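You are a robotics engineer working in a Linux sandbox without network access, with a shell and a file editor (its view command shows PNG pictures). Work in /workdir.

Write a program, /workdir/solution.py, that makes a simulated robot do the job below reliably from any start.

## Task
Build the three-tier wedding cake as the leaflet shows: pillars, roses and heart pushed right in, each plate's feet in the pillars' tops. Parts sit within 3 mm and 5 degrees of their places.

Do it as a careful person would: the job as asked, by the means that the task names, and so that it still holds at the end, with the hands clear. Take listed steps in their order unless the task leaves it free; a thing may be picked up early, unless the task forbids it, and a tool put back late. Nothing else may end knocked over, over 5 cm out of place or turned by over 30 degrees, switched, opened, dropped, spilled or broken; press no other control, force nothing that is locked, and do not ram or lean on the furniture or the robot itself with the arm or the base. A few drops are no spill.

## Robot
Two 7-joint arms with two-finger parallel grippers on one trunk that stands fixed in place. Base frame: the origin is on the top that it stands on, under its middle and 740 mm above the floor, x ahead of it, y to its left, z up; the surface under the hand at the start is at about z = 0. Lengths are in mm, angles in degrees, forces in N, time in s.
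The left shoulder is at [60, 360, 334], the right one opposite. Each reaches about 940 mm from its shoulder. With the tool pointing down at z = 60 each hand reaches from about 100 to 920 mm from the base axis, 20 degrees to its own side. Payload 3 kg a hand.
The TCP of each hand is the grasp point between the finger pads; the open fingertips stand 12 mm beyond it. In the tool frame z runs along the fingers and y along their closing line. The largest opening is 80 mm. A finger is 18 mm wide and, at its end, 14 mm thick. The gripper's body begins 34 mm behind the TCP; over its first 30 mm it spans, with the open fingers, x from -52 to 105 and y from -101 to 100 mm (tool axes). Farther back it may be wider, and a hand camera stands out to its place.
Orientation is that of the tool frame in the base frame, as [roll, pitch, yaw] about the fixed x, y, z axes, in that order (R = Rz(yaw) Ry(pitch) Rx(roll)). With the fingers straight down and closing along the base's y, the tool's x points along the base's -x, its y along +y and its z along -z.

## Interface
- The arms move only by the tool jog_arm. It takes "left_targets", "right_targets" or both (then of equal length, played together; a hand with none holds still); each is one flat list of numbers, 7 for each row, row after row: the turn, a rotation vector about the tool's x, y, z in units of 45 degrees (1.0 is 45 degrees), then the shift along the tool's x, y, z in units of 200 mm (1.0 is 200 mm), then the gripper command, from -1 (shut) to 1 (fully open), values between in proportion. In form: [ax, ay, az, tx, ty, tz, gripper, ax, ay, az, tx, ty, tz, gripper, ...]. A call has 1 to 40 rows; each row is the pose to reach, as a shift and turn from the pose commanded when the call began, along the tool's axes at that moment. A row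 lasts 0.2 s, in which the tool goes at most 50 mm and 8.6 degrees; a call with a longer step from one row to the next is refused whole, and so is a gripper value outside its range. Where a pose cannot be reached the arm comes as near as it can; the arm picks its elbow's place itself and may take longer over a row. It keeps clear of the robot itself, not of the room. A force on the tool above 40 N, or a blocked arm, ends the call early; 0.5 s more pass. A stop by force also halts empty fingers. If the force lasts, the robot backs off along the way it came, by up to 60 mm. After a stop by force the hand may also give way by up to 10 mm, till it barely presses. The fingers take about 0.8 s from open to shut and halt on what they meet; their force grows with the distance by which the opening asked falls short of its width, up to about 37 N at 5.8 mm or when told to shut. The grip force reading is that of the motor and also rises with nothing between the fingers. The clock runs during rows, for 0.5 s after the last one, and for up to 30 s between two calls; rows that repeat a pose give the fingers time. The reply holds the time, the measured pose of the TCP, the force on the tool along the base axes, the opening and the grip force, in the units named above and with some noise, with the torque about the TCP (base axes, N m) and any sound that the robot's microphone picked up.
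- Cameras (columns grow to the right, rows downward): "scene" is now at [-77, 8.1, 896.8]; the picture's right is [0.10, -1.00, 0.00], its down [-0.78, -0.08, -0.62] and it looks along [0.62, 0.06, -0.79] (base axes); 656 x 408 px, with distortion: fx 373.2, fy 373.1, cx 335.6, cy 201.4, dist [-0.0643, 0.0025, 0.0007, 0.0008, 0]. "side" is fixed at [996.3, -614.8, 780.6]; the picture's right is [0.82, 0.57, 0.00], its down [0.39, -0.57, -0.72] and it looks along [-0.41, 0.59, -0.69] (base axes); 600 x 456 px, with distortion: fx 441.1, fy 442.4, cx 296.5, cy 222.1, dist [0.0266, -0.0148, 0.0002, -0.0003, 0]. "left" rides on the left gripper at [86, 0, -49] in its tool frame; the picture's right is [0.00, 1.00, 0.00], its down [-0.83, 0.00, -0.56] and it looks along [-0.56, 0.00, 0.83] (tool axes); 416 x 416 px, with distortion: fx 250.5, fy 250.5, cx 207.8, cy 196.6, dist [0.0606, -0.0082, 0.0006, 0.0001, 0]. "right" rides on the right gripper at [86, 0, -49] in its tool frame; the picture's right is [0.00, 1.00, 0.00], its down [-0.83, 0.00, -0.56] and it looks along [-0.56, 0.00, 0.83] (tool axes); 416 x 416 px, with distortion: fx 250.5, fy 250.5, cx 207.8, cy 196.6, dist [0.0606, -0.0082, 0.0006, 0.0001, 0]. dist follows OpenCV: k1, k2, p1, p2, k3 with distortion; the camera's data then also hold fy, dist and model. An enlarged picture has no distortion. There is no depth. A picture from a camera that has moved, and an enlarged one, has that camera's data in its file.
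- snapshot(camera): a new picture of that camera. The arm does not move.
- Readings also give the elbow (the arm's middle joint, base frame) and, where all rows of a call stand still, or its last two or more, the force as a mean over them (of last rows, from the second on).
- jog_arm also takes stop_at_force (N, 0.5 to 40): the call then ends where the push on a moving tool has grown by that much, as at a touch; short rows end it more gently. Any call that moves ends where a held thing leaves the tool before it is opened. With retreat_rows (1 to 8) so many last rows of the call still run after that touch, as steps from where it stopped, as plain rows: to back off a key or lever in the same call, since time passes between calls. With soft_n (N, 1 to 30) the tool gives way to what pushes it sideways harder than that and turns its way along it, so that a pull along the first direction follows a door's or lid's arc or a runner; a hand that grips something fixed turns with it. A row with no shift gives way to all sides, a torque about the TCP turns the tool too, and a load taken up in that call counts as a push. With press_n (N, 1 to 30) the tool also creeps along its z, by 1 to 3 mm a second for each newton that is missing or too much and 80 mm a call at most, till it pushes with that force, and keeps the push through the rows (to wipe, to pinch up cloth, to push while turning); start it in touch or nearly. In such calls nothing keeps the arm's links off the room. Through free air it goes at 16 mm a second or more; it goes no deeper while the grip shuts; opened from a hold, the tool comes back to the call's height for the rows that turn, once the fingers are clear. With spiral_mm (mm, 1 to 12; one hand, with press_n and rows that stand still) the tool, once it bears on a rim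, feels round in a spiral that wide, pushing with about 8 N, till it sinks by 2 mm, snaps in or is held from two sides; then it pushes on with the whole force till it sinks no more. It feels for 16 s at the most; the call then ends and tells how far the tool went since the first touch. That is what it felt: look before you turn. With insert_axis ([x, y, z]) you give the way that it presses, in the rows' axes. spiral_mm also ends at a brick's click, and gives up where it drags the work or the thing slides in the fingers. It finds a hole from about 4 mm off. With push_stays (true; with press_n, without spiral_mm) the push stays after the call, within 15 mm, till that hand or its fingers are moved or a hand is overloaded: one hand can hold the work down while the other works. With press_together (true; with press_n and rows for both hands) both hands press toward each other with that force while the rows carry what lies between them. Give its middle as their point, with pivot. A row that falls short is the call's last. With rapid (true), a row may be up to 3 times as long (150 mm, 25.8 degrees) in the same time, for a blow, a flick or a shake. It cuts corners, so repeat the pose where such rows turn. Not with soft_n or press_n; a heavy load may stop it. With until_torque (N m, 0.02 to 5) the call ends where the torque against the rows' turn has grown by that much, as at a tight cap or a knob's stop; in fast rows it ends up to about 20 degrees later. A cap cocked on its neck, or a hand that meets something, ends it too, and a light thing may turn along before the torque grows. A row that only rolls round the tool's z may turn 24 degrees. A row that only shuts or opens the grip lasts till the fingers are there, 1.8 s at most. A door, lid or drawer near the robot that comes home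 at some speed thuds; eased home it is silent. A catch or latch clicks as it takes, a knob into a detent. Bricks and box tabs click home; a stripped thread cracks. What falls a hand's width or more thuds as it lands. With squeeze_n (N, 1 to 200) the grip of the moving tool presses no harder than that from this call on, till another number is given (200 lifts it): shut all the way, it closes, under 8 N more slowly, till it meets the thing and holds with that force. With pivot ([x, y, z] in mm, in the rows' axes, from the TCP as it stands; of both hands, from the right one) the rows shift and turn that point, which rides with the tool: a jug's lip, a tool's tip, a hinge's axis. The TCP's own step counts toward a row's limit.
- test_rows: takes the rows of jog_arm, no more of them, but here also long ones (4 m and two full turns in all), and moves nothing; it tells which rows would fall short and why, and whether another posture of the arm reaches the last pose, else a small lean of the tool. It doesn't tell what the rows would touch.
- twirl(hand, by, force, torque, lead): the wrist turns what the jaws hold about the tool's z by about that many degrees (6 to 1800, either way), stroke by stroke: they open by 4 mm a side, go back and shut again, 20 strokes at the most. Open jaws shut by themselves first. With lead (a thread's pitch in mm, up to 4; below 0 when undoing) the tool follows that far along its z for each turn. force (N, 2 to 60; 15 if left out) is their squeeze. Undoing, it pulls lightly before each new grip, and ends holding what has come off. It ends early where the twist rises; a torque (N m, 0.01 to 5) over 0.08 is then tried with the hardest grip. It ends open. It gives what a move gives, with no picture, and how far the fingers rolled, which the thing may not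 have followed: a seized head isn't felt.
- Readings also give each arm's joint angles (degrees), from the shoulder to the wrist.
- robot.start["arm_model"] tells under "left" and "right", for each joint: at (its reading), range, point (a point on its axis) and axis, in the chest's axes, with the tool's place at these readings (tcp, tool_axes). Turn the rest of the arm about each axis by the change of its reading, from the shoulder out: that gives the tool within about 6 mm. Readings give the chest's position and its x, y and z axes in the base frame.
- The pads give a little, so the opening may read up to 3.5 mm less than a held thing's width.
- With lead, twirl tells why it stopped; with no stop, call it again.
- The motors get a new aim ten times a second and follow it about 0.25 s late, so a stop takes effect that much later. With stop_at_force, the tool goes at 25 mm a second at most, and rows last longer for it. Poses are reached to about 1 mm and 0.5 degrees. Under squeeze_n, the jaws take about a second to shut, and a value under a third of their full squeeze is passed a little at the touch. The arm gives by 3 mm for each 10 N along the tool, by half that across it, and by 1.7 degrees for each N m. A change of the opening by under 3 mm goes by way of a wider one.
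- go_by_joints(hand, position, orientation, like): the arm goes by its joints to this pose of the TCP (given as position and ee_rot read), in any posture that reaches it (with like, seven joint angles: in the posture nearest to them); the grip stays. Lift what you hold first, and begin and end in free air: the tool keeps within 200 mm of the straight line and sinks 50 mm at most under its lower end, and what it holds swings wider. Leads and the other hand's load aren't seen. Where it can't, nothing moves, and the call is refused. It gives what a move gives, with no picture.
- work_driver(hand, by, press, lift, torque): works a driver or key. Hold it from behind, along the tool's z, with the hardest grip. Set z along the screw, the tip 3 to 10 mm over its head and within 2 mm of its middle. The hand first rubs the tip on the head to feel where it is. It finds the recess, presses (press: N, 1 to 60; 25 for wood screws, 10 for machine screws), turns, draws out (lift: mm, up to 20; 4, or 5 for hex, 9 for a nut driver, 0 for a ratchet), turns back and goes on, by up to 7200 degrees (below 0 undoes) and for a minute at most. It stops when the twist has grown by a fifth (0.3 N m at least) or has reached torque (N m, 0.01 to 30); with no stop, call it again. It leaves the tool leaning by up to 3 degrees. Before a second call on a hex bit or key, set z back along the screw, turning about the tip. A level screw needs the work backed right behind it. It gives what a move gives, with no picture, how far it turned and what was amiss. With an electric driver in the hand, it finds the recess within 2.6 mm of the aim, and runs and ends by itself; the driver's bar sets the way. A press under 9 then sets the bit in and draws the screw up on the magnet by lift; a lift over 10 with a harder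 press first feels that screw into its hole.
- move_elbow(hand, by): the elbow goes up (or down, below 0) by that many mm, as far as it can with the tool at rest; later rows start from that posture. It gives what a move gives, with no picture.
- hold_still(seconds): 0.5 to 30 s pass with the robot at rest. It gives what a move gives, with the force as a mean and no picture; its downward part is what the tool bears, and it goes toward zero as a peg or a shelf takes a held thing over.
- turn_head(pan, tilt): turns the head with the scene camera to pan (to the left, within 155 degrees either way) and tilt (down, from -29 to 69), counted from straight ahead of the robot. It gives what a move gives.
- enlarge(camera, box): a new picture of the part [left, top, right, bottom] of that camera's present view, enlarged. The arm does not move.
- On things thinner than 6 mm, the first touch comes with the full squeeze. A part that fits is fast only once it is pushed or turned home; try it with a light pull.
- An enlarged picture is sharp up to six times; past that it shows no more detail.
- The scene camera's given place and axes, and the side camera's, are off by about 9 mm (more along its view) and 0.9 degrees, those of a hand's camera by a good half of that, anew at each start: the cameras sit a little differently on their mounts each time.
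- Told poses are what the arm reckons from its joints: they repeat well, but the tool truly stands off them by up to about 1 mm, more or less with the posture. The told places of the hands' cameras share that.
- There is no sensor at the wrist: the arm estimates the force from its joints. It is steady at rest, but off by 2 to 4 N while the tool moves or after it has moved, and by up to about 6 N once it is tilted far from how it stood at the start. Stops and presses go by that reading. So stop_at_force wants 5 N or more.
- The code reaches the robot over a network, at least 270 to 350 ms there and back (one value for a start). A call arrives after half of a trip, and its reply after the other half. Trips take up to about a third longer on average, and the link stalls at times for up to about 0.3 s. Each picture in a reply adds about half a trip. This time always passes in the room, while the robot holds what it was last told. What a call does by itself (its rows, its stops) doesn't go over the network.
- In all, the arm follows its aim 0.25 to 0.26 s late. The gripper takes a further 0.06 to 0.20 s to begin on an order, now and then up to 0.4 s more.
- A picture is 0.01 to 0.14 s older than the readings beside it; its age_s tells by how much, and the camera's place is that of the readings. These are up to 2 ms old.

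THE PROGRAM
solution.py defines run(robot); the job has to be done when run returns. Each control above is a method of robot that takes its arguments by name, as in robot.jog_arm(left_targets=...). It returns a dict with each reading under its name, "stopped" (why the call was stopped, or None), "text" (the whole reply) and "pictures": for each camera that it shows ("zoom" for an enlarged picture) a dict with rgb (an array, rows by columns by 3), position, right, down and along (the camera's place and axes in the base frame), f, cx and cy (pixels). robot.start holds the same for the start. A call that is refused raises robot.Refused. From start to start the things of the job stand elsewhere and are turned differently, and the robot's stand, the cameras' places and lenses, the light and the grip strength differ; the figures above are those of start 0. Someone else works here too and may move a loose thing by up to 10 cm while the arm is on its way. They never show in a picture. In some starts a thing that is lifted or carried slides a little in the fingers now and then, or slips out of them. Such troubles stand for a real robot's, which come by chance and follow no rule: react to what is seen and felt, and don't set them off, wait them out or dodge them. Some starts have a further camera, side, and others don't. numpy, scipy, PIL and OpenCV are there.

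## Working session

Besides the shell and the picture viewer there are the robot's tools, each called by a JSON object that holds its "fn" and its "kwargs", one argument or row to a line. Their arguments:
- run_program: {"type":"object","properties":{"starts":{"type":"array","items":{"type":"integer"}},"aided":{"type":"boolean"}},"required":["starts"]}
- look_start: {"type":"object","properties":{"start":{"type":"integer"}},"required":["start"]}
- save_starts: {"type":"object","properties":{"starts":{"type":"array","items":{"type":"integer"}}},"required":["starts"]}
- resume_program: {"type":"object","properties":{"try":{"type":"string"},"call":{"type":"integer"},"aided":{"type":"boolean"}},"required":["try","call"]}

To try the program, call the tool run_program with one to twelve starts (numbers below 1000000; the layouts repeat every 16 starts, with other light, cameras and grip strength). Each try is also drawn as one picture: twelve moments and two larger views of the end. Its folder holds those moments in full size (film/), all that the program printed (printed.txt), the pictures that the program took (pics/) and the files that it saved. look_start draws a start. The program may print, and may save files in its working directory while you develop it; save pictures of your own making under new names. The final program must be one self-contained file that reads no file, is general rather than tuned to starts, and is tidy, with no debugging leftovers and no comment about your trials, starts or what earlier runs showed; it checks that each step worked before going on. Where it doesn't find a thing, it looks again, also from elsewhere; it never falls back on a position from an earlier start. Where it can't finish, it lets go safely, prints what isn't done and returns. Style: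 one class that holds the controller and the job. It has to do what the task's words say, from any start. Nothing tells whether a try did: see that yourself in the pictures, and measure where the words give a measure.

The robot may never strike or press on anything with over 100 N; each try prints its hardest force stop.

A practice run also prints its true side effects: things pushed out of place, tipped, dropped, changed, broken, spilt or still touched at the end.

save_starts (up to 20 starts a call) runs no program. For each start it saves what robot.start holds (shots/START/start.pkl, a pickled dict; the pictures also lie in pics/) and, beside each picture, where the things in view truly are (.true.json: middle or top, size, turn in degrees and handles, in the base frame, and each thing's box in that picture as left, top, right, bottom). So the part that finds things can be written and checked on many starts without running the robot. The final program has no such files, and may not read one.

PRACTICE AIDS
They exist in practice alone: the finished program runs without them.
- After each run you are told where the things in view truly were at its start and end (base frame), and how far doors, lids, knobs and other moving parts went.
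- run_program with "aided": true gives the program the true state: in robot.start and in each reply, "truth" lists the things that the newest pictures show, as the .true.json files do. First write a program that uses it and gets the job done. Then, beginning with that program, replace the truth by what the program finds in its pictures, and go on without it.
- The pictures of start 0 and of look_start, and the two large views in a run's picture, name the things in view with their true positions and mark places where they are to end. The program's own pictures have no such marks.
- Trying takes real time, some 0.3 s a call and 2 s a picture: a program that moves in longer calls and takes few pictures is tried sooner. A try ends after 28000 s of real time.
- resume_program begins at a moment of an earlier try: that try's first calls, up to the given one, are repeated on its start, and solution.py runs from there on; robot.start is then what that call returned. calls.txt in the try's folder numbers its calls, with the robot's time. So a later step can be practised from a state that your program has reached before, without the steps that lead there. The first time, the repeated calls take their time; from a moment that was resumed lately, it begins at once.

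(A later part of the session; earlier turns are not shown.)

```bash
cd /workdir && cat src/a_head.py src/b_kinds.py
```

```text
"""Builds the three-tier wedding cake: roses, tall pillars, middle tier, short pillars, top tier, heart.

Lengths are in mm and angles in degrees. Poses are 4x4 matrices in a world frame whose z = 0 is the table top.
A peg part's frame has its origin at the peg's tip and z along the part; a tier's frame lies in the middle of its
top, with x toward one of its pillars or feet.
"""
from itertools import combinations, islice, product
from types import SimpleNamespace

import cv2
import numpy as np
from scipy.optimize import least_squares
from scipy.spatial.transform import Rotation


def frame(at=(0, 0, 0), yaw=0, pitch=0, roll=0):
    pose = np.eye(4)
    pose[:3, :3] = Rotation.from_euler("xyz", [roll, pitch, yaw], degrees=True).as_matrix()
    pose[:3, 3] = at
    return pose


def twist(motion):
    """Poses from rows of [shift, rotation vector in degrees]."""
    motion = np.asarray(motion, float)
    poses = np.zeros(motion.shape[:-1] + (4, 4))
    poses[..., :3, :3] = Rotation.from_rotvec(np.radians(motion[..., 3:6])).as_matrix()
    poses[..., :3, 3] = motion[..., :3]
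    poses[..., 3, 3] = 1
    return poses


def moved(pose, by):
    pose = pose.copy()
    pose[:3, 3] += by
    return pose


def carry(pose, points):
    """Points given in a frame (or in each of a stack of frames), expressed in the frame's parent."""
    return np.asarray(points, float) @ np.swapaxes(pose[..., :3, :3], -1, -2) + pose[..., None, :3, 3]


def turn_between(a, b):
    """The rotation vector, in degrees about the axes of a, that turns a into b."""
    return np.degrees(Rotation.from_matrix(a[:3, :3].T @ b[:3, :3]).as_rotvec())


def apart(a, b):
    return norm(a[:3, 3] - b[:3, 3]), norm(turn_between(a, b))


def line(a, b, step=45, turn=8):
    """Evenly spaced poses after a, up to and with b."""
    shift, angle = apart(a, b)
    parts = np.arange(1, max(1, int(np.ceil(max(shift / step, angle / turn)))) + 1)[:, None]
    motion = np.r_[(inv(a) @ b)[:3, 3], turn_between(a, b)]
    return list(a @ twist(motion * parts / len(parts)))


def glide(a, b):
    """Closely spaced poses after a, up to and with b, on a straight line that begins and ends slowly."""
    parts = np.linspace(0, 1, int(6 + 1.1 * np.sqrt(apart(a, b)[0]) + apart(a, b)[1] / 8))[1:, None]
    return list(a @ twist(np.r_[(inv(a) @ b)[:3, 3], turn_between(a, b)] * parts ** 2 * (3 - 2 * parts)))


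def spun(pose, toward):
    """The pose turned about its own z until its x points as nearly as it can in a direction."""
    return pose @ frame(yaw=heading(np.asarray(toward) @ pose[:3, :3]))


def tilt(pose):
    """The angle between a frame's z and the vertical."""
    return np.degrees(np.arccos(np.clip(pose[2, 2], -1, 1)))


def heading(vector):
    return np.degrees(np.arctan2(vector[1], vector[0]))


def wrap(angle, period=360):
    return (angle + period / 2) % period - period / 2


def ring(radius, count, z=0, start=0):
    angles = np.radians(start + np.arange(count) * 360 / count)
    return np.c_[radius * np.cos(angles), radius * np.sin(angles), np.full(count, z)]


def lattice(*axes):
    return np.stack(np.meshgrid(*axes, indexing="ij"), -1).reshape(-1, len(axes)).astype(float)


def shell(low, high, spacing, margin):
    """Points over the faces of a box, each with the margin that it has to keep from obstacles."""
    points = lattice(*[np.linspace(a, b, int(np.ceil((b - a) / spacing)) + 1) for a, b in zip(low, high)])
    points = points[((points == low) | (points == high)).any(1)]
    return np.c_[points, np.full(len(points), margin)]


def box(pose, half):
    return SimpleNamespace(into=inv(pose), half=np.array(half, float), round=False, pad=0)


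def drum(pose, radius, low, high, pad=0):
    return SimpleNamespace(into=inv(pose @ frame((0, 0, (low + high) / 2))), round=True, pad=pad,
                           half=np.array([radius, (high - low) / 2]))


def distance(solid, points):
    """The signed distance of points from a box or drum."""
    local = np.abs(carry(solid.into, points))
    if solid.round:
        local = np.c_[np.hypot(local[:, 0], local[:, 1]), local[:, 2]]
    out = local - solid.half
    return np.sqrt((np.maximum(out, 0) ** 2).sum(1)) + np.minimum(out.max(1), 0) - solid.pad


norm, inv = np.linalg.norm, np.linalg.inv
HANDS = ("left", "right")
OTHER = {"left": "right", "right": "left"}
SIDE = {"left": 1, "right": -1}
UP = np.array([0.0, 0.0, 1.0])
DOWN = np.diag([-1.0, 1.0, -1.0, 1.0])
TABLE = box(frame((500, 0, -100)), (2000, 2000, 100))
TABLE_TOP = box(frame((510, 40, 0)), (335, 600, 500))
WALL = box(frame((500, 1190, 0)), (2000, 500, 2000))
NEAR_SIDE = box(frame((200, 0, 140)), (200, 600, 140))

# The gripper in its tool frame: palm, housing, side box, camera, flange and its handle, and one finger.
PALM = np.concatenate([shell(*part) for part in [
    ((-21, -100, -50), (21, 100, -34), 13, 3), ((-30, -103, -110), (30, 103, -55), 19, 4),
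    ((-53, -19, -84), (-29, 19, -44), 13, 3), ((72, -16, -84), (108, 16, -48), 12, 4),
    ((-42, -42, -185), (42, 42, -110), 21, 6), ((-30, -98, -160), (30, 98, -110), 25, 6)]])
FINGER = np.concatenate([shell((-9, 0, -6), (9, 13.5, 12.3), 6.5, 1), shell((-10, 10, -34), (10, 25, -20), 8, 1.5)])
PAD_MIDDLE = 3.6
# Spheres round the forearm: distance back from the wrist, offset to the inner side, radius.
FOREARM = np.array([(0, -10, 50), (0, 40, 48), (0, 88, 48), (50, 100, 42), (100, 100, 42), (150, 75, 45),
                    (200, 35, 55), (250, 0, 62), (310, 0, 62), (380, 0, 65)], float)


def turned(*profile, at=(0, 0, 0)):
    """A convex solid of revolution about z from pairs of height and radius, as its corner points."""
    return np.concatenate([ring(radius, 20 if radius < 30 else 48, z) for z, radius in profile]) + at


def slab(pose, half):
    return carry(pose, lattice(*[(-size, size) for size in half]))


def kind(name, colour, pieces, solids, stances, **more):
    """What is known of a sort of thing: convex pieces for its outline, solids for its bulk, the ways it can rest."""
    chance = np.random.default_rng(0)
    sizes = np.array([np.sort(np.ptp(piece, axis=0))[1:].prod() for piece in pieces])
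    chosen = [pieces[i] for i in chance.choice(len(pieces), 60, p=sizes / sizes.sum())]
    core = np.array([chance.dirichlet((0.7, 0.7, 0.7)) @ chance.choice(piece, 3, replace=False) for piece in chosen])
    bulk = np.concatenate([piece[::max(len(piece) // 16, 1)] for piece in pieces])
    _, width, length = np.sort(np.ptp(np.concatenate(pieces), axis=0))
    more = {"faces": [], "grips": [], "count": 1, "sure": 0.3, "slender": 5, "round": False, "peg": 0, **more}
    return SimpleNamespace(name=name, colour=colour, pieces=pieces, solids=solids, stances=stances, core=core,
                           width=width, length=length, middle=core.mean(0), bulk=np.c_[bulk, np.ones(len(bulk))],
                           **more)


def grounded(sort, stance):
    """Whether a thing touches the level that it is on in this stance, and is not borne by a block or riser."""
    return carry(stance, sort.bulk[:, :3])[:, 2].min() < 3


def grips_across(height, width, opening, spins, leans=(0, 15, 30, 42, 52, 62, 75, 90), cost=0, final=True):
    """Grips across a part's axis at this height, with the tool leaning from that axis by more or less.

    The part can be put in with the grips that have a family; those of one family differ only by a turn about it.
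    """
    return [SimpleNamespace(tool=frame((0, 0, height), spin, lean) @ DOWN @ frame((0, 0, -depth)), width=width,
                            opening=opening, family=(lean, depth, width) if final else None,
                            cost=cost + 0.6 * min(abs(lean), 90) + 4 * (depth - PAD_MIDDLE))
            for spin, depth, lean in product(spins, (PAD_MIDDLE, 8), sorted({*leans, *np.negative(leans)}))]


def peg_part(name, colour, pieces, peg, lying, **more):
    """A part with a peg: it stands in its block or on its tip, or it lies with its tip at a height and a slope."""
    solids = [drum(np.eye(4), np.hypot(x, y).max(), z.min(), z.max()) for x, y, z in map(np.transpose, pieces)]
    yaws = [0] if more["round"] else range(0, 180, 12)
    stances = [frame((0, 0, z), yaw) for z in (BLOCK_HEIGHT - peg, 0) for yaw in yaws]
    stances += [frame((0, 0, lying[0]), yaw, 0, lying[1]) for yaw in range(0, 360, 12)]
    return kind(name, colour, pieces, solids, stances, peg=peg, **more)


def pillar(name, colour, peg, height, **more):
    pieces = [turned((0, 3), (6, 5.9), (peg, 5.9)), turned((peg, 13), (peg + 4.5, 13)),
              turned((peg + 4.5, 10.5), (peg + 8.5, 10.5)), turned((peg + 8.5, 9), (height - 11, 9)),
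              turned((height - 12, 9), (height - 8, 12), (height, 12))]
    grips = grips_across(height - 23, 17.5, 33, SPINS)
    grips += grips_across(height - 23, 17.5, 33, SPINS, (105, 120, 135), final=False)
    grips += grips_across(peg - 14, 11.8, 26, SPINS, (45, 60, 75, 90, 105, 120, 135), cost=20, final=False)
    grips += [SimpleNamespace(tool=frame((0, 0, (peg + height) / 2), spin, 0, roll) @ frame((0, 0, -18)), family=None,
                              width=height - peg, opening=height - peg + 11, cost=110)
              for spin, roll in product(range(0, 360, 5), (90, -90))]
    return peg_part(name, colour, pieces, peg, (13.5, 91), faces=[ring(4.6, 20, height)], height=height, count=3,
                    round=True, grips=grips, squeeze=12, **more)


def tier(name, radius, height, plate, top, sockets, feet=0, riser=0, base=4, **more):
    """A cake of this radius and height on a plate; top is the height of its top where it waits on its riser."""
    pieces = [turned((-height, radius), (-4.5, radius), (0, radius - 3)),
              turned((-height - base, plate), (-height, plate))]
    solids = [drum(np.eye(4), radius + 1, -height, 0), drum(np.eye(4), plate, -height - base, -height)]
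    stances = [frame((0, 0, top), 180)]
    if feet:
        pieces += [turned((-FOOT, 2.3), (0, 3.2), at=at) for at in ring(feet, 3, -height - base)]
        solids.append(drum(np.eye(4), riser, -top, -height - base))
        stances.append(frame((0, 0, height + base + FOOT), 180))
    return kind(name, "pale", pieces, solids, stances, radius=radius, plate=plate, top=top, height=height + base,
                sockets=sockets, round=True, sure=0.5, **more)


def block(name, half):
    return kind(name, "wood", [slab(frame(), half)], [box(frame(), half)],
                [frame((0, 0, half[2]), yaw) for yaw in range(0, 180, 6)], faces=[slab(frame(), half)[1::2]])


BLOCK_HEIGHT, FOOT, SPINS = 44, 7, range(0, 360, 15)
TALL_SEATS, ROSE_SEATS, SHORT_SEATS, HEART_SEAT = ring(48, 3), ring(79, 3, start=60), ring(32, 3), np.zeros((1, 3))
BOTTOM = tier("bottom tier", 100, 76, 122, 88, np.r_[TALL_SEATS, ROSE_SEATS], base=12, bores=[7.7] * 3 + [4.9] * 3)
MIDDLE = tier("middle tier", 65, 55, 79, 95, SHORT_SEATS, feet=48, riser=52, bores=[7.7] * 3)
TOP = tier("top tier", 38.5, 45, 53.5, 85, HEART_SEAT, feet=32, riser=39, bores=[4.9], squeeze=4.5, grips=[
    SimpleNamespace(tool=frame((0, 0, -15), yaw) @ DOWN, width=70, opening=80, cost=0) for yaw in range(0, 360, 60)])
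TALL = pillar("tall pillar", "pale", 36, 96, tier=BOTTOM, seats=TALL_SEATS, sure=0.45)
SHORT = pillar("short pillar", "gold", 28, 73, tier=MIDDLE, seats=SHORT_SEATS)
ROSE = peg_part("rose", "rose", [turned((0, 1.5), (3, 3), (22, 3)), turned((22, 8), (27, 9)),
                                 turned((27, 9), (35, 14.5), (43, 16.6), (47, 14), (49, 8))],
                22, (3, 72), tier=BOTTOM, seats=ROSE_SEATS, count=3, round=True, squeeze=12,
                grips=grips_across(41, 32, 45, SPINS))
HALF_HEART = np.r_[turned((-2.75, 12.5), (2.75, 12.5))[:, [0, 2, 1]] + (11.5, 0, 62.5), [(0, -2.75, 36), (0, 2.75, 36)]]
HEART = peg_part("heart", "gold", [turned((0, 1.5), (3, 3), (40, 3)), turned((22, 8), (25, 8), (27, 4)),
                                   HALF_HEART, HALF_HEART * (-1, 1, 1)],
                 22, (10, 95), tier=TOP, seats=HEART_SEAT, round=False, squeeze=12, slender=15,
                 grips=grips_across(59, 5, 24, (0, 180)) + grips_across(62, 48, 60, (90, 270), cost=40))
PILLAR_BLOCK = block("pillar block", (95, 55, BLOCK_HEIGHT / 2))
FLOWER_BLOCK = block("flower block", (125, 30, BLOCK_HEIGHT / 2))
BOARD = frame((30, 0, 133), 0, -26.5), (1.5, 210, 148.5)
LEAFLET = kind("leaflet", "pale", [slab(*BOARD)], [box(*BOARD), box(frame((-55, 0, 100)), (45, 160, 100))],
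               [frame(yaw=yaw) for yaw in range(-45, 46, 5)])
KINDS = BOTTOM, MIDDLE, LEAFLET, TOP, PILLAR_BLOCK, FLOWER_BLOCK, ROSE, SHORT, HEART, TALL

HOVER = 25  # how high over its place a thing is first looked at
CRADLE_GAP = 60  # the opening of the fingers that hold the middle tier's plate between their sides
CLEAR, SNUG = 10, -8  # how far off its rim those fingers stand before and while they hold it
LEANS = 30, 27, 24.5, 22, 19  # how far they lean from the vertical, to bear it from below
RIBBON = -44  # the height of the middle of the ribbon round the middle tier
# Where to look for things: hand, point, slants, range and directions of view; first the whole table, then closer.
ANY_WAY = range(0, 360, 30)
STATIONS = [("right", (630, -190, 0), (0, 12), 480, ANY_WAY), ("left", (620, 300, 0), (0, 12), 480, ANY_WAY),
            ("right", (420, -200, 80), (25, 10), 440, range(120, 250, 30))]
STATIONS += [("left" if y > 0 else "right", (x, y, 0), (slant, 12), 420, ANY_WAY)
             for slant in (0, 25) for y in (130, -90, 380, -340) for x in (720, 460)]
```

```bash
cd /workdir && cat src/c_motion.py
```

```text
class Setback(Exception):
    """A step did not go as planned."""


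class CakeBuilder:
    def __init__(self, robot):
        self.robot = robot
        self.reading = robot.start
        self.random = np.random.default_rng(0)
        self.things, self.fixtures, self.given_up, self.overviews = [], [], [], {}
        self.stopped, self.slips, self.setbacks = None, 0, 0
        self.arms = {hand: self.describe_arm(hand) for hand in HANDS}

    # ---------------------------------------------------------------- the arms

    def describe_arm(self, hand):
        start = self.robot.start
        model, camera = start["arm_model"][hand], start["pictures"][hand]
        chest, tool, lens = np.eye(4), np.eye(4), np.eye(4)
        chest[:3] = np.c_[np.transpose(start["chest axes"]), start["chest position"]]
        tool[:3] = np.c_[np.transpose(model["tool_axes"]), model["tcp"]]
        lens[:3] = np.c_[camera["right"], camera["down"], camera["along"], camera["position"]]
        points = carry(chest, model["point"])
        axes = np.array(model["axis"]) @ chest[:3, :3].T
        axes /= norm(axes, axis=1, keepdims=True)
        screws = np.zeros((7, 4, 4))
        screws[:, :3, :3] = np.cross(np.eye(3), axes[:, None])
        screws[:, :3, 3] = np.cross(points, axes)
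        told = frame(start[hand + "_position"], *start[hand + "_ee_rot"][::-1])
        return SimpleNamespace(
            points=points, axes=axes, screws=screws, squares=screws @ screws, tool=chest @ tool,
            zero=np.array(model["at"]), limits=np.array(model["range"]).T + [[5], [-5]],
            camera=camera, mount=inv(told) @ lens, skew=np.eye(4), focus=1.0, icing=None, bias=np.zeros(3),
            aim=told, gap=80.0, load=None)

    def call(self, control, **arguments):
        reply = getattr(self.robot, control)(**arguments)
        if "left_position" in reply:
            self.reading = reply
        return reply

    def tool(self, hand):
        at = self.reading[hand + "_position"] + self.arms[hand].bias
        return frame(at, *self.reading[hand + "_ee_rot"][::-1])

    def joints(self, hand):
        return np.array(self.reading[hand + "_joint angles"], float)

    def gap(self, hand):
        return self.reading[hand + "_finger_gap"]

    def jog(self, paths, step=45, turn=8, rest=1, **options):
        """Moves one or both tools through their lists of poses. Returns whether the moves went all the way."""
        rows = {}
        for hand, path in paths.items():
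            poses = [self.arms[hand].aim] + list(path)
            rows[hand] = [pose for a, b in zip(poses, poses[1:]) for pose in line(a, b, step, turn)]
        count = max(map(len, rows.values())) + rest
        for first in range(0, count, 40):
            for hand, poses in rows.items():
                arm, targets = self.arms[hand], []
                part = [poses[min(i, len(poses) - 1)] for i in range(first, min(first + 40, count))]
                for pose in part:
                    shift = (inv(arm.aim) @ pose)[:3, 3]
                    targets += [*turn_between(arm.aim, pose) / 45, *shift / 200, arm.gap / 40 - 1]
                options[hand + "_targets"] = [float(value) for value in targets]
                arm.aim = part[-1]
            self.stopped = self.call("jog_arm", **options)["stopped"]
            short = any(np.greater(apart(self.tool(hand), self.arms[hand].aim), (6, 3)).any() for hand in rows)
            if self.stopped or short:
                self.call("hold_still", seconds=0.5)
                for hand in rows:
                    self.arms[hand].aim = self.tool(hand)
                return False
        return True

    def move(self, hand, *path, **options):
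        if not self.jog({hand: path}, **options):
            raise Setback(f"the {hand} hand did not get where it should")

    def ease(self, hand, *path, **options):
        """A short, exact move, which takes out what is left between the commanded and the measured pose."""
        lag = inv(self.tool(hand)) @ self.arms[hand].aim
        return self.jog({hand: [pose @ lag for pose in path]}, **options)

    def grip(self, hand, gap, force=200):
        """Opens or shuts the fingers and returns the opening that they reach."""
        self.arms[hand].gap = gap
        self.jog({hand: [self.arms[hand].aim]}, rest=0 if gap else 3, squeeze_n=force)
        return self.gap(hand)

    # ---------------------------------------------------------------- kinematics

    def forward(self, hand, joints):
        """The tool's pose and each joint's place and axis at these joint angles."""
        arm = self.arms[hand]
        angles = np.radians(joints - arm.zero)[:, None, None]
        links = np.eye(4) + np.sin(angles) * arm.screws + (1 - np.cos(angles)) * arm.squares
        links[0, :3, 3] += arm.bias
        for i in range(1, 7):
            links[i] = links[i - 1] @ links[i]
        points = carry(links, arm.points[:, None])[:, 0]
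        return links[6] @ arm.tool, points, (links[:, :3, :3] @ arm.axes[:, :, None])[:, :, 0]

    def inverse(self, hand, goal, joints, swivel=None):
        """Joint angles for a pose, found from the given ones; with swivel the elbow is drawn to that side."""
        low, high = self.arms[hand].limits
        for attempt in range(45):
            pose, points, axes = self.forward(hand, joints)
            spin = cv2.Rodrigues(goal[:3, :3] @ pose[:3, :3].T)[0][:, 0]
            error = np.r_[(goal[:3, 3] - pose[:3, 3]) / 300, spin]
            jacobian = np.r_[np.cross(axes, pose[:3, 3] - points).T / 300, axes.T]
            solver = jacobian.T @ inv(jacobian @ jacobian.T + 1e-3 * np.eye(6))
            change = np.degrees(solver @ error)
            if swivel is not None and attempt < 25:
                pull = (np.array([0, 0, swivel, 0, 0, 0, 0]) - joints) * [0.1, 0, 0.5, 0, 0.2, 0, 0]
                pull += np.maximum(low + 20 - joints, 0) - np.maximum(joints - high + 20, 0)
                change += pull - solver @ jacobian @ pull
            if norm(error) < 3e-3 and np.abs(change).max() < 0.7:
                return joints
            joints = np.clip(joints + change / max(1, np.abs(change).max() / 20), low, high)
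        return None

    def roll(self, hand, pose):
        """Roughly the angle of the last joint at a pose."""
        bearing = heading(pose[:3, 3] - self.arms[hand].points[1])
        return wrap(SIDE[hand] * (heading(pose[:3, 1]) - 90 - bearing) + 45) - 45

    def postures(self, hand, goal):
        """The postures that reach a pose, the more natural ones first."""
        shoulder = self.arms[hand].points[1]
        if norm(goal[:3, 3] - 210 * goal[:3, 2] - shoulder) > 815:
            return
        bearing, roll = -SIDE[hand] * heading(goal[:3, 3] - shoulder), self.roll(hand, goal)
        for swivel in (0, 50, -50):
            for wrist in (roll, -45 + (-150 if roll > -45 else 150)):
                seed = np.clip([bearing, 15, 0, 110, 0, 70, wrist], *self.arms[hand].limits)
                joints = self.inverse(hand, goal, seed, swivel)
                if joints is not None:
                    yield joints
                    break
            else:
                return

    def follow(self, hand, poses, joints):
        """The postures in which the arm would pass along a path, or None if it cannot."""
        way = [joints]
        for a, b in zip(poses, poses[1:]):
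            for pose in line(a, b, 45, 15):
                way.append(self.inverse(hand, pose, way[-1]))
                if way[-1] is None:
                    return None
        return way

    # ---------------------------------------------------------------- clearance and planning

    def limbs(self, hand, joints):
        """Spheres (x, y, z, radius) that cover the forearm and the wrist."""
        pose, points, axes = self.forward(hand, joints)
        back = axes[4] * np.sign(axes[4] @ (points[3] - points[4]))
        forearm = points[4] + FOREARM[:, :2] @ np.array([back, -SIDE[hand] * axes[5]])
        wrist = carry(pose, [(0, 0, -165), (0, 0, -205), (0, 0, -245)])
        return np.r_[np.c_[forearm, FOREARM[:, 2]], np.c_[wrist, np.full(3, 50)]]

    @staticmethod
    def gripper_solids(pose, gap):
        parts = [((0, 0, -42), (21, 100, 8)), ((0, 0, -105), (30, 103, 55)), ((-41, 0, -64), (12, 19, 20))]
        for side in (1, -1):
            parts += [((0, side * (gap / 2 + 7), 3), (9.5, 7.5, 10)), ((0, side * (gap / 2 + 14), -20), (10, 12, 14))]
        return [box(pose @ frame(at), half) for at, half in parts]

    def arm_solids(self, hand, joints=None, pad=20):
        joints = self.joints(hand) if joints is None else joints
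        pose = self.forward(hand, joints)[0]
        solids = [drum(frame(ball[:3]), 0, 0, 0, ball[3]) for ball in self.limbs(hand, joints)]
        solids += self.gripper_solids(pose, self.gap(hand)) + [box(pose @ frame((90, 0, -66)), (18, 16, 18))]
        for solid in solids:
            solid.pad += pad
        return solids

    @staticmethod
    def solids(thing):
        into = inv(thing.pose)
        return [SimpleNamespace(**{**vars(solid), "into": solid.into @ into}) for solid in thing.kind.solids]

    def clutter(self, *spared):
        return [solid for thing in self.things if not any(thing is other for other in spared)
                for solid in self.solids(thing)]

    def obstacles(self, *spared):
        """The table first, then the wall and the things; until the leaflet is found, all the room it might take."""
        return [TABLE, WALL] + self.fixtures + self.clutter(*spared) + ([] if self.having(LEAFLET) else [NEAR_SIDE])

    @staticmethod
    def hand_points(gap, load=None):
        finger = FINGER + [0, gap / 2, 0, 0]
        points = [PALM, finger, finger * [1, -1, 1, 1]]
        if load is not None:
            points.append(np.c_[carry(load.grasp, load.kind.bulk[:, :3]), load.kind.bulk[:, 3]])
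        return np.concatenate(points)

    @staticmethod
    def clearance(balls, solids, pose=np.eye(4), enough=40):
        """The least distance between the solids and spheres that are given in the frame of pose."""
        points, radii = carry(pose, balls[:, :3]), balls[:, 3]
        middle = (points.min(0) + points.max(0))[None] / 2
        extent = (norm(points - middle, axis=1) + radii).max()
        for solid in solids:
            if distance(solid, middle)[0] - extent < enough:
                enough = min(enough, (distance(solid, points) - radii).min())
        return enough

    def plan(self, hand, options, solids, gap=None, spare=10, every_posture=False):
        """Yields the options that the arm can carry out, best first, each with the postures along its path.

        An option has a path of poses and a cost; room of less than spare mm round the hand adds to the cost.
        """
        waiting = sorted(options, key=lambda option: option.cost)
        for option in waiting:
            option.room = None
        while waiting:
            option = waiting.pop(0)
            if option.room is None:
                option.room, points = spare, self.hand_points(getattr(option, "gap", gap or self.gap(hand)))
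                for pose in sorted(option.path, key=lambda pose: pose[2, 3]):
                    if option.room >= 0 and self.clearance(points, solids[:1], pose) >= 0:
                        option.room = self.clearance(points, solids[1:], pose, option.room)
                    else:
                        option.room = -1
                if option.room >= 0:
                    option.cost += 100 * (1 - option.room / spare) ** 2
                    waiting = sorted([option] + waiting, key=lambda option: option.cost)
                continue
            for joints in self.postures(hand, option.path[0]):
                way = self.follow(hand, option.path, joints)
                if way and all(self.clearance(self.limbs(hand, q), solids) > 8 for q in way):
                    yield SimpleNamespace(**vars(option), way=way)
                    if not every_posture:
                        break

    def effort(self, hand, pose):
        """A cost for getting the tool to a pose, which is higher for a twisted wrist and for a long reach."""
        arm, roll, wrist = self.arms[hand], self.roll(hand, pose), pose[:3, 3] - 210 * pose[:3, 2]
        travel = 0.1 * abs(roll - self.joints(hand)[6]) + 0.03 * norm(pose[:3, 3] - arm.aim[:3, 3])
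        stretch = 0.2 * max(norm(wrist - arm.points[1]) - 680, 0) + 0.1 * max(-SIDE[hand] * wrist[1] - 100, 0)
        return travel + stretch + max(abs(roll + 45) - 125, 0)

    def route(self, hand, goal, joints, solids):
        """A way up, across and down to a pose: the poses across, and the posture after them."""
        arm = self.arms[hand]
        points = self.hand_points(self.gap(hand), arm.load)

        def room(q):
            return min(self.clearance(points, solids, self.forward(hand, q)[0], 20),
                       self.clearance(self.limbs(hand, q), solids, enough=20))

        ends = (arm.aim, self.joints(hand)), (goal, joints)
        least = [min(room(q) - 3, 0) for _, q in ends]
        for detour, height in product((False, True), (190, 250, 320, 400, 480)):
            tops, corners = [], []
            for (pose, q), allowed in zip(ends, least):
                for rise in np.linspace(1, 0, 4) * max(height - pose[2, 3], 0):
                    way = self.follow(hand, [pose, moved(pose, rise * UP)], q)
                    if way and all(room(q) >= allowed for q in way[1:]):
                        break
                tops.append(moved(pose, rise * UP))
                corners.append(way[-1] if way else q)
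            if detour:
                corners.insert(1, next(self.postures(hand, self.parking(hand, height))))
            across = [q for a, b in zip(corners, corners[1:])
                      for q in np.linspace(a, b, int(np.abs(b - a).max() / 4) + 3)[1:]]
            need = np.minimum(15, np.minimum(np.arange(len(across)) * 3 + room(corners[0]),
                                             np.arange(len(across))[::-1] * 3 + room(corners[-1])) - 2)
            if all(room(q) >= wanted for q, wanted in zip(across, need)):
                poses = [tops[0]]
                path = [self.forward(hand, q)[0] for q in across[:-1]] + [tops[1]]
                for pose, later in zip(path, path[1:]):
                    if np.greater(apart(poses[-1], later), (45, 8)).any():
                        poses.append(pose)
                return poses + [tops[1]], corners[-1]
        return None

    def travel(self, hand, goal, joints, first=True):
        """Takes the tool round all known things to a pose; the other arm makes way if it has to."""
        arm, other = self.arms[hand], OTHER[hand]
        route = self.route(hand, goal, joints, self.obstacles() + self.arm_solids(other))
        if route is None and first and not self.is_parked(other):
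            self.park(other, first=False)
            route = self.route(hand, goal, joints, self.obstacles() + self.arm_solids(other))
        if route is None:
            raise Setback(f"there is no free way for the {hand} hand")
        poses, posture = route
        arrived = self.jog({hand: poses if norm(poses[0] - arm.aim) > 0.01 else poses[1:]})
        if self.stopped:
            raise Setback(f"the {hand} hand was stopped on its way")
        if not arrived or norm(self.limbs(hand, self.joints(hand)) - self.limbs(hand, posture), axis=1).max() > 60:
            angles = Rotation.from_matrix(poses[-1][:3, :3]).as_euler("xyz", degrees=True)
            reply = self.call("go_by_joints", hand=hand, position=(poses[-1][:3, 3] - arm.bias).tolist(),
                              orientation=angles.tolist(), like=posture.tolist())
            arm.aim = self.tool(hand) if reply["stopped"] else poses[-1]
        if apart(self.tool(hand), arm.aim)[0] > 2.5:
            arm.aim = self.tool(hand)
        if norm(goal - arm.aim) > 0.01:
            self.move(hand, goal)

    @staticmethod
    def parking(hand, height=420):
        return frame((340, 530 * SIDE[hand], max(height, 420))) @ DOWN

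    def is_parked(self, hand):
        return apart(self.arms[hand].aim, self.parking(hand))[0] < 5

    def park(self, hand, first=True):
        if not self.is_parked(hand):
            self.travel(hand, self.parking(hand), next(self.postures(hand, self.parking(hand))), first)

    def go(self, hand, option):
        """Goes to the start of a planned path, after parking the other arm if that stands in the path."""
        solids = self.arm_solids(OTHER[hand], pad=30)
        points = self.hand_points(self.gap(hand))
        if any(min(self.clearance(points, solids, self.forward(hand, q)[0]),
                   self.clearance(self.limbs(hand, q), solids)) < 0 for q in option.way):
            self.park(OTHER[hand])
        self.travel(hand, option.path[0], option.way[0])
```

```bash
cd /workdir && cat src/g_pegs.py
```

```text
    # ---------------------------------------------------------------- taking up and putting down

    def approach(self, hand, thing, grip):
        """The option of taking a thing with a grip: from afar, from near, into the grip and up."""
        hold = thing.pose @ grip.tool
        path = [moved(hold @ frame((0, 0, -back)), rise * UP)
                for back, rise in ((45, 75), (45, 0), (20, 0), (0, 0), (0, thing.kind.peg + 25))]
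        slope = 180 - tilt(hold)
        return SimpleNamespace(path=path, grip=grip, gap=grip.opening, slope=slope,
                               cost=grip.cost + 0.4 * slope + self.effort(hand, hold))

    def approaches(self, hand, thing):
        """Yields the ways to take a thing; there are none for a part that lies under something."""
        sort, solids = thing.kind, self.obstacles(thing)
        rooms = [self.clearance(sort.bulk, solids[1:], moved(thing.pose, rise * UP)) for rise in range(0, 70, 8)]
        if tilt(thing.pose) > 45 and min(rooms) < min(rooms[0], 1) - 2:
            return iter([])
        options = [self.approach(hand, thing, grip) for grip in sort.grips if (thing.pose @ grip.tool)[2, 2] < -0.5]
        return self.plan(hand, options, solids)

    def holds(self, hand):
        width = self.arms[hand].load.grip.width
        return 0.6 * width < self.gap(hand) < width + 9

    def take(self, hand, thing, option):
        """Goes for a thing, looking at it twice on the way, grips it and lifts it."""
        arm, sort, grip, views = self.arms[hand], thing.kind, option.grip, []
        arm.gap = grip.opening
        self.go(hand, option)
        for stage in (1, 2):
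            views.append(self.photo(hand, self.centre(sort, thing.pose), 1.2 * sort.length + 40))
            self.refit(thing, views)
            option = next(self.plan(hand, [self.approach(hand, thing, grip)], self.obstacles(thing)), None)
            if option is None:
                raise Setback(f"there is no room to take the {sort.name} this way")
            self.ease(hand, option.path[stage])
        reached = self.ease(hand, option.path[3], step=4, stop_at_force=7)
        if reached:
            self.grip(hand, 0, sort.squeeze)
        arm.load = SimpleNamespace(kind=sort, grasp=inv(grip.tool), grip=grip, origin=thing.pose, failures=0)
        if not reached or not self.holds(hand):
            self.let_go(hand)
            self.forget(thing)
            raise Setback(f"the fingers missed the {sort.name}")
        self.forget(thing)
        if not self.jog({hand: [moved(arm.aim, (sort.peg + 25) * UP)]}, stop_at_force=12) or not self.holds(hand):
            raise Setback(f"the {sort.name} did not come up in the fingers")

    def let_go(self, hand, back=60):
        """Opens the fingers and draws them back."""
        arm = self.arms[hand]
        opening, arm.load = arm.load.grip.opening, None
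        self.grip(hand, opening)
        self.jog({hand: [arm.aim @ frame((0, 0, -back))]}, step=20)

    def free_spots(self):
        """Places on the bare table with room round them, the roomiest first."""
        spots = lattice(range(440, 800, 30), range(-500, 560, 30), [0])
        room = np.min([distance(solid, spots + 20 * UP) for solid in self.obstacles()[1:]], 0)
        bare = [max(self.sample(self.colour(view, "table"), self.project(view, spot + ring(70, 12))).mean()
                    for view in self.overviews.values()) > 0.9 for spot in spots]
        order = np.argsort(norm(spots - (600, 0, 0), axis=1) / 8 - np.minimum(room, 130))
        return spots[order][np.array(bare)[order] & (room[order] > 70)]

    def set_down(self, hand):
        """Puts what a hand holds on the bare table; a peg part so that it can be taken up well, if that can be."""
        arm, tolls, choice = self.arms[hand], {}, None
        sort, spots = arm.load.kind, self.free_spots()
        spots = spots[np.argsort(SIDE[hand] * spots[:, 1] < 0, kind="stable")][:15:3]
        stances = [stance for stance in sort.stances if grounded(sort, stance)]
        for spot, stance in product(spots, stances[::-1][::4] + stances[:1]):
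            pose, options = moved(stance, spot - self.centre(sort, stance) * (1, 1, 0)), []
            for spin in SPINS if sort.round else (0, 180):
                hold = moved(pose, 1.5 * UP) @ frame(yaw=spin) @ inv(arm.load.grasp)
                if hold[2, 2] < -0.6:
                    options.append(SimpleNamespace(path=[moved(hold, 80 * UP), moved(hold, 20 * UP), hold], pose=pose,
                                                   cost=180 - tilt(hold) + self.effort(hand, hold)))
            option = next(self.plan(hand, options, self.obstacles(), gap=arm.load.grip.opening), None)
            choice = choice or option
            if option and (not sort.peg or self.choose_grip(SimpleNamespace(kind=sort, pose=pose), tolls)):
                choice = option
                break
        if choice is None:
            raise Setback(f"there is no room to put the {sort.name} down")
        self.go(hand, choice)
        self.move(hand, choice.path[1])
        self.ease(hand, choice.path[2], step=3, stop_at_force=6)
        self.let_go(hand)
        self.add(sort, choice.pose)

    def stroke(self, part, pose, step, side):
        """A hand and its option for dragging a part that lies at a pose by one step, under the shut fingertips.

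        side is the share of the step across the part, which rolls that way at half the fingers' speed.
        """
        leans = [frame()]
        leans += [frame((0, 0, 0), yaw, lean) @ frame(yaw=-yaw) for lean in (9, 22) for yaw in range(0, 360, 45)]
        for hand in self.nearer_first(pose[:3, 3]):
            options = []
            for height, lean, yaw in product((part.kind.peg + 2, part.kind.length - 5), leans, range(0, 360, 20)):
                spot = carry(pose, [height * UP])[0] - side / 2
                start = moved(lean @ frame(yaw=yaw) @ DOWN, spot) @ frame((0, 0, -25))
                path = [moved(start, shift) for shift in (50 * UP, 10 * UP, 0, step + side, step + side + 50 * UP)]
                options.append(SimpleNamespace(path=path, gap=0, cost=2 * tilt(lean) + self.effort(hand, start)))
            for option in self.plan(hand, options, self.obstacles(part), spare=8):
                return hand, option
        return None

    def drag(self, part, way):
        """Drags a lying part along a level vector, or the first part of it. Returns whether the hands can."""
        axis, strokes = part.pose[:3, 2] * (1, 1, 0), []
        side = way - (way @ axis) * axis
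        count = 1 + int(max(norm(side) / 12, norm(way) / 55))
        for number in range(count):
            strokes.append(self.stroke(part, moved(part.pose, way * number / count), way / count, side / count))
            if strokes[-1] is None:
                return False
        for hand, option in strokes[:3]:
            arm, (_, near, start, end, _) = self.arms[hand], option.path
            arm.gap = 0
            self.go(hand, option)
            self.ease(hand, near)
            self.ease(hand, start, step=2, stop_at_force=6)
            self.jog({hand: [arm.aim] * 4 + [moved(arm.aim, (end - start)[:3, 3])]}, step=2, press_n=6)
            self.jog({hand: [moved(arm.aim, 50 * UP)]}, step=15, rest=2)
            arm.aim, part.pose = self.tool(hand), moved(part.pose, way / count)
        self.study(part)
        return True

    def elbow_room(self, part):
        """The most room that a hand would have round it in taking a part; -1 if it cannot."""
        return max([option.room for hand in HANDS for option in islice(self.approaches(hand, part), 5)], default=-1)

    def shift(self, part):
        """Lays an awkward part out in the open, or drags it to where it can be gripped. Returns whether it could."""
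        for hand in self.nearer_first(part.pose[:3, 3]):
            for option in self.approaches(hand, part):
                self.take(hand, part, option)
                self.set_down(hand)
                return True
        start, solids, ways = part.pose, self.obstacles(part)[1:], []
        for length, turn in product((22, 34, 65, 100, 140), range(0, 360, 45)) if tilt(start) > 45 else []:
            way = carry(frame(yaw=heading(start[:3, 2]) + turn), [(length, 0, 0)])[0]
            rooms = [self.clearance(part.kind.bulk, solids, moved(start, way * share))
                     for share in (0, 0.15, 0.4, 0.7, 1)]
            on_table = distance(TABLE_TOP, [self.centre(part.kind, start) + way])[0] < -45
            if on_table and min(rooms) > min(rooms[0], 0) - 2:
                part.pose = moved(start, way)
                room, part.pose = self.elbow_room(part), start
                if room > 2:
                    ways.append((length - 15 * room, way))
        return any(self.drag(part, way) for _, way in sorted(ways, key=lambda entry: entry[0]))

    def make_room(self):
        """Moves the parts that lie where the arms could not get at them past the finished cake."""
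        for _ in range(8):
            self.survey()
            cake, fixtures = self.having(BOTTOM)[0].pose, self.fixtures
            self.fixtures = fixtures + [drum(cake, 97, 0, 30), drum(cake, 80, 0, 165)]
            parts = [part for part in self.things if part.kind.peg and not part.placed and tilt(part.pose) > 45
                     and norm((part.pose - cake)[:2, 3]) < 280 and self.elbow_room(part) < 4]
            self.fixtures = fixtures
            if not any(map(self.shift, parts)):
                break

    # ---------------------------------------------------------------- roses, pillars and the heart

    def free_holes(self, sort):
        into = inv(self.having(sort.tier)[0].pose)
        filled = [carry(into @ thing.pose, [sort.peg * UP])[0] for thing in self.having(sort) if thing.placed]
        return [socket for socket in sort.seats if all(norm(socket - other) > 10 for other in filled)]

    def insertions(self, hand, sort, grasp, gap):
        """Yields the ways to bring a part that is held like this into one of its free holes.

        A part that is held from above takes the farthest hole, which leaves the near ones for a leaning hand.
        """
        tier, free, options = self.having(sort.tier)[0], self.free_holes(sort), []
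        free.sort(key=lambda socket: -norm(carry(tier.pose, [socket]) - self.arms[hand].points[1]))
        for (rank, socket), spin in product(enumerate(free), SPINS if sort.round else (90, 270)):
            seat = frame(socket - sort.peg * UP, spin)
            home = tier.pose @ seat @ inv(grasp)
            path = [moved(home, (sort.peg + HOVER) * UP), home, home @ frame((0, 0, -60))]
            cost = self.effort(hand, home) + 30 * rank * (tilt(home) > 160)
            options.append(SimpleNamespace(path=path, seat=seat, cost=cost))
        return self.plan(hand, options, self.obstacles(), gap=gap)

    def choose_grip(self, part, tolls):
        """The best hand and approach for taking a part and then putting it in; tolls keeps what the latter costs."""
        least, choice = np.inf, None
        for hand in self.nearer_first(part.pose[:3, 3]):
            for option in self.approaches(hand, part):
                grip, key = option.grip, (hand, option.grip.family)
                if option.cost > least - 25:
                    break
                if key not in tolls:
                    way = grip.family and next(self.insertions(hand, part.kind, inv(grip.tool), grip.opening), None)
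                    tolls[key] = way.cost if way else np.inf
                if option.cost + tolls[key] < least:
                    least, choice = option.cost + tolls[key], (hand, option)
        return choice

    def fetch(self, sort):
        """Takes up a part so that it can be put in; one that lies too awkwardly is first laid out in the open."""
        for _ in range(6):
            parts, tolls = self.loose(sort), {}
            for part in parts:
                choice = self.choose_grip(part, tolls)
                if choice:
                    return self.take(choice[0], part, choice[1])
            if not any(map(self.shift, parts)):
                self.forget(parts[0])
                break
        raise Setback(f"the {sort.name} cannot be reached")

    def post_lookout(self, hand, work, point, tier, slants, turns=range(0, 360, 15)):
        """Takes a hand to its work, and the other's camera to where it sees a point there across this one's sight."""
        other, closing = OTHER[hand], heading(work.path[0][:3, 1])
        sight = self.obstacles(tier) + self.arm_solids(hand, work.way[0], pad=0)
        options = self.viewpoints(other, point, slants, (330, 400), sight, closing + np.array(turns), near=12)
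        for option in options:
            option.cost += 0.02 * wrap(option.yaw - closing, 180) ** 2
        busy = [solid for joints in work.way[::2] + work.way[-1:] for solid in self.arm_solids(hand, joints, pad=35)]
        option = next(self.plan(other, options, self.obstacles() + busy, spare=20), None)
        if option is not None:
            self.go(other, option)
        self.go(hand, work)
        posted = option is not None and apart(self.tool(other), option.path[0])[0] < 10
        return [hand, other] if posted else [hand]

    def hole_offset(self, view, tier, near, solids):
        """How far from their known places a tier's open holes appear, going mostly by the one near a point."""
        grey = np.log(cv2.GaussianBlur(view.rgb.mean(2), (0, 0), 0.7) + 10)
        shifts, offsets, weights = lattice(*[np.linspace(-6.5, 6.5, 45)] * 2, [0]), [], []
        for socket, bore in zip(carry(tier.pose, tier.kind.sockets), tier.kind.bores):
            inner, outer = (self.sample(grey, self.project(view, socket + shifts[:, None] + ring(bore + side, 32)))
                            for side in (-0.7, 0.7))
            rim = np.clip((outer - inner) / 0.3, -1, 1).mean(1)
            if rim.max() > 0.75 and self.visible(view, socket + ring(bore, 12), solids).mean() > 0.6:
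                offsets.append(shifts[rim > rim.max() - 0.12].mean(0))
                weights.append((20 + norm(socket - near)) ** -2)
        return np.average(offsets, 0, weights) if offsets else None

    def gauge(self, hand, views):
        """Measures how the load sits in the fingers, which squash it a little if it is cake."""
        load, tool = self.arms[hand].load, self.tool(hand)
        if not self.holds(hand):
            raise Setback(f"the {load.kind.name} slipped out of the fingers")
        squash = 1 if load.kind.peg else (self.gap(hand) + 1.5) / (2 * load.kind.radius)
        expected = tool @ np.diag([1, squash, 1, 1]) @ load.grasp
        for spread in (2.5, 0.7, 2.5, 1.5, 5, 1.5), (6, 1, 8, 2, 20, 2):
            pose, mark = self.fit(load.kind, expected, views, spread, self.clutter(), tool, rounds=14)
            if mark > 0.15:
                load.grasp = inv(tool) @ pose @ inv(expected) @ tool @ load.grasp
                return
        raise Setback(f"the {load.kind.name} cannot be made out in the fingers")

    def insert(self, hand):
        """Lines the held part up with a hole by sight, pushes it right in, lets go and checks that it sits."""
        load = self.arms[hand].load
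        sort, tier = load.kind, self.having(load.kind.tier)[0]
        work = next(self.insertions(hand, sort, load.grasp, load.grip.opening), None)
        if work is None:
            raise Setback(f"the {sort.name} cannot be put in as it is held")
        hole = carry(tier.pose @ work.seat, [sort.peg * UP])[0]
        eyes, offsets = self.post_lookout(hand, work, hole, tier, (62, 52, 70)), {}

        def pictures(height):
            span = height + sort.length
            views = [self.photo(eye, hole + 0.4 * span * UP, span + 50) for eye in eyes]
            part = SimpleNamespace(kind=sort, pose=moved(tier.pose @ work.seat, (sort.peg + height) * UP))
            for view in views:
                offset = self.hole_offset(view, tier, hole, self.clutter(tier) + self.solids(part))
                offsets[view.hand] = offsets.get(view.hand) if offset is None else offset
            if all(offset is None for offset in offsets.values()):
                self.find_cake()
                raise Setback(f"the holes in the {tier.kind.name} were not seen")
            own = np.zeros(3) if offsets[hand] is None else offsets[hand]
            for view in views[1:]:
                view.pose = moved(view.pose, 0 if offsets[view.hand] is None else own - offsets[view.hand])
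            return views, moved(tier.pose @ work.seat, own)

        def tool_at(height):
            place = spun(seat, (self.tool(hand) @ load.grasp)[:3, 0]) if sort.round else seat
            return moved(place, (sort.peg + height) * UP) @ inv(load.grasp)

        height = HOVER
        for _ in range(6):
            views, seat = pictures(height)
            self.gauge(hand, views)
            shift, angle = apart(self.tool(hand) @ load.grasp, tool_at(height) @ load.grasp)
            if angle > 10:
                raise Setback(f"the {sort.name} turned in the fingers")
            if height < HOVER and shift < 1.5 and angle < 3:
                depths = np.r_[4, 2:-9:-1.5, -12:4 - sort.peg:-4, np.array([3.5, 2, 0.7, -0.5]) - sort.peg]
                self.ease(hand, *map(tool_at, depths), stop_at_force=6)
                if self.tool(hand)[2, 3] < tool_at(3 - sort.peg)[2, 3]:
                    break
                self.move(hand, moved(self.arms[hand].aim, (tool_at(9) - self.tool(hand))[2, 3] * UP), step=10)
            else:
                self.ease(hand, tool_at(9), step=5, rest=2, stop_at_force=6)
            height = 9
        else:
            raise Setback(f"the {sort.name} does not go into its hole")
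        self.let_go(hand)
        if not self.check_part(sort, *pictures(-sort.peg)):
            raise Setback(f"the {sort.name} does not sit in its place")

    def check_part(self, sort, views, seat):
        """Whether pictures show a part right in its seat; it then counts as placed, and as loose if it is not quite."""
        pose, mark = self.fit(sort, seat, views, (1, 1, 4, 1, 1, 0 if sort.round else 4), self.clutter())
        sits = mark > 0.15 and np.less(apart(pose, seat), (2.5, 4.5)).all()
        if mark > 0.15:
            self.add(sort, seat if sits else frame(pose[:3, 3], heading(pose[:3, 0])), sits).studied = True
        return sits

    def review(self, sort):
        """Looks for a missing part on its tier. Returns whether it sits in a hole that was taken to be free."""
        tier = self.having(sort.tier)[0]
        views = self.look_twice(tier.pose[:3, 3] + 20 * UP, 2 * tier.kind.radius + 50, tier)
        for socket in self.free_holes(sort):
            if self.missing(sort) and self.check_part(sort, views, tier.pose @ frame(socket - sort.peg * UP, 90)):
                return True
        pose, mark = self.search_top(sort, tier, views)
        if self.missing(sort) and mark > 0.3:
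            self.add(sort, self.squared(sort, pose)).studied = True
        return False

    def mount_part(self, sort):
        if not self.carriers(sort):
            if self.setbacks and self.missing(sort) and self.review(sort):
                return
            self.fetch(sort)
        self.insert(self.carriers(sort)[0])
```

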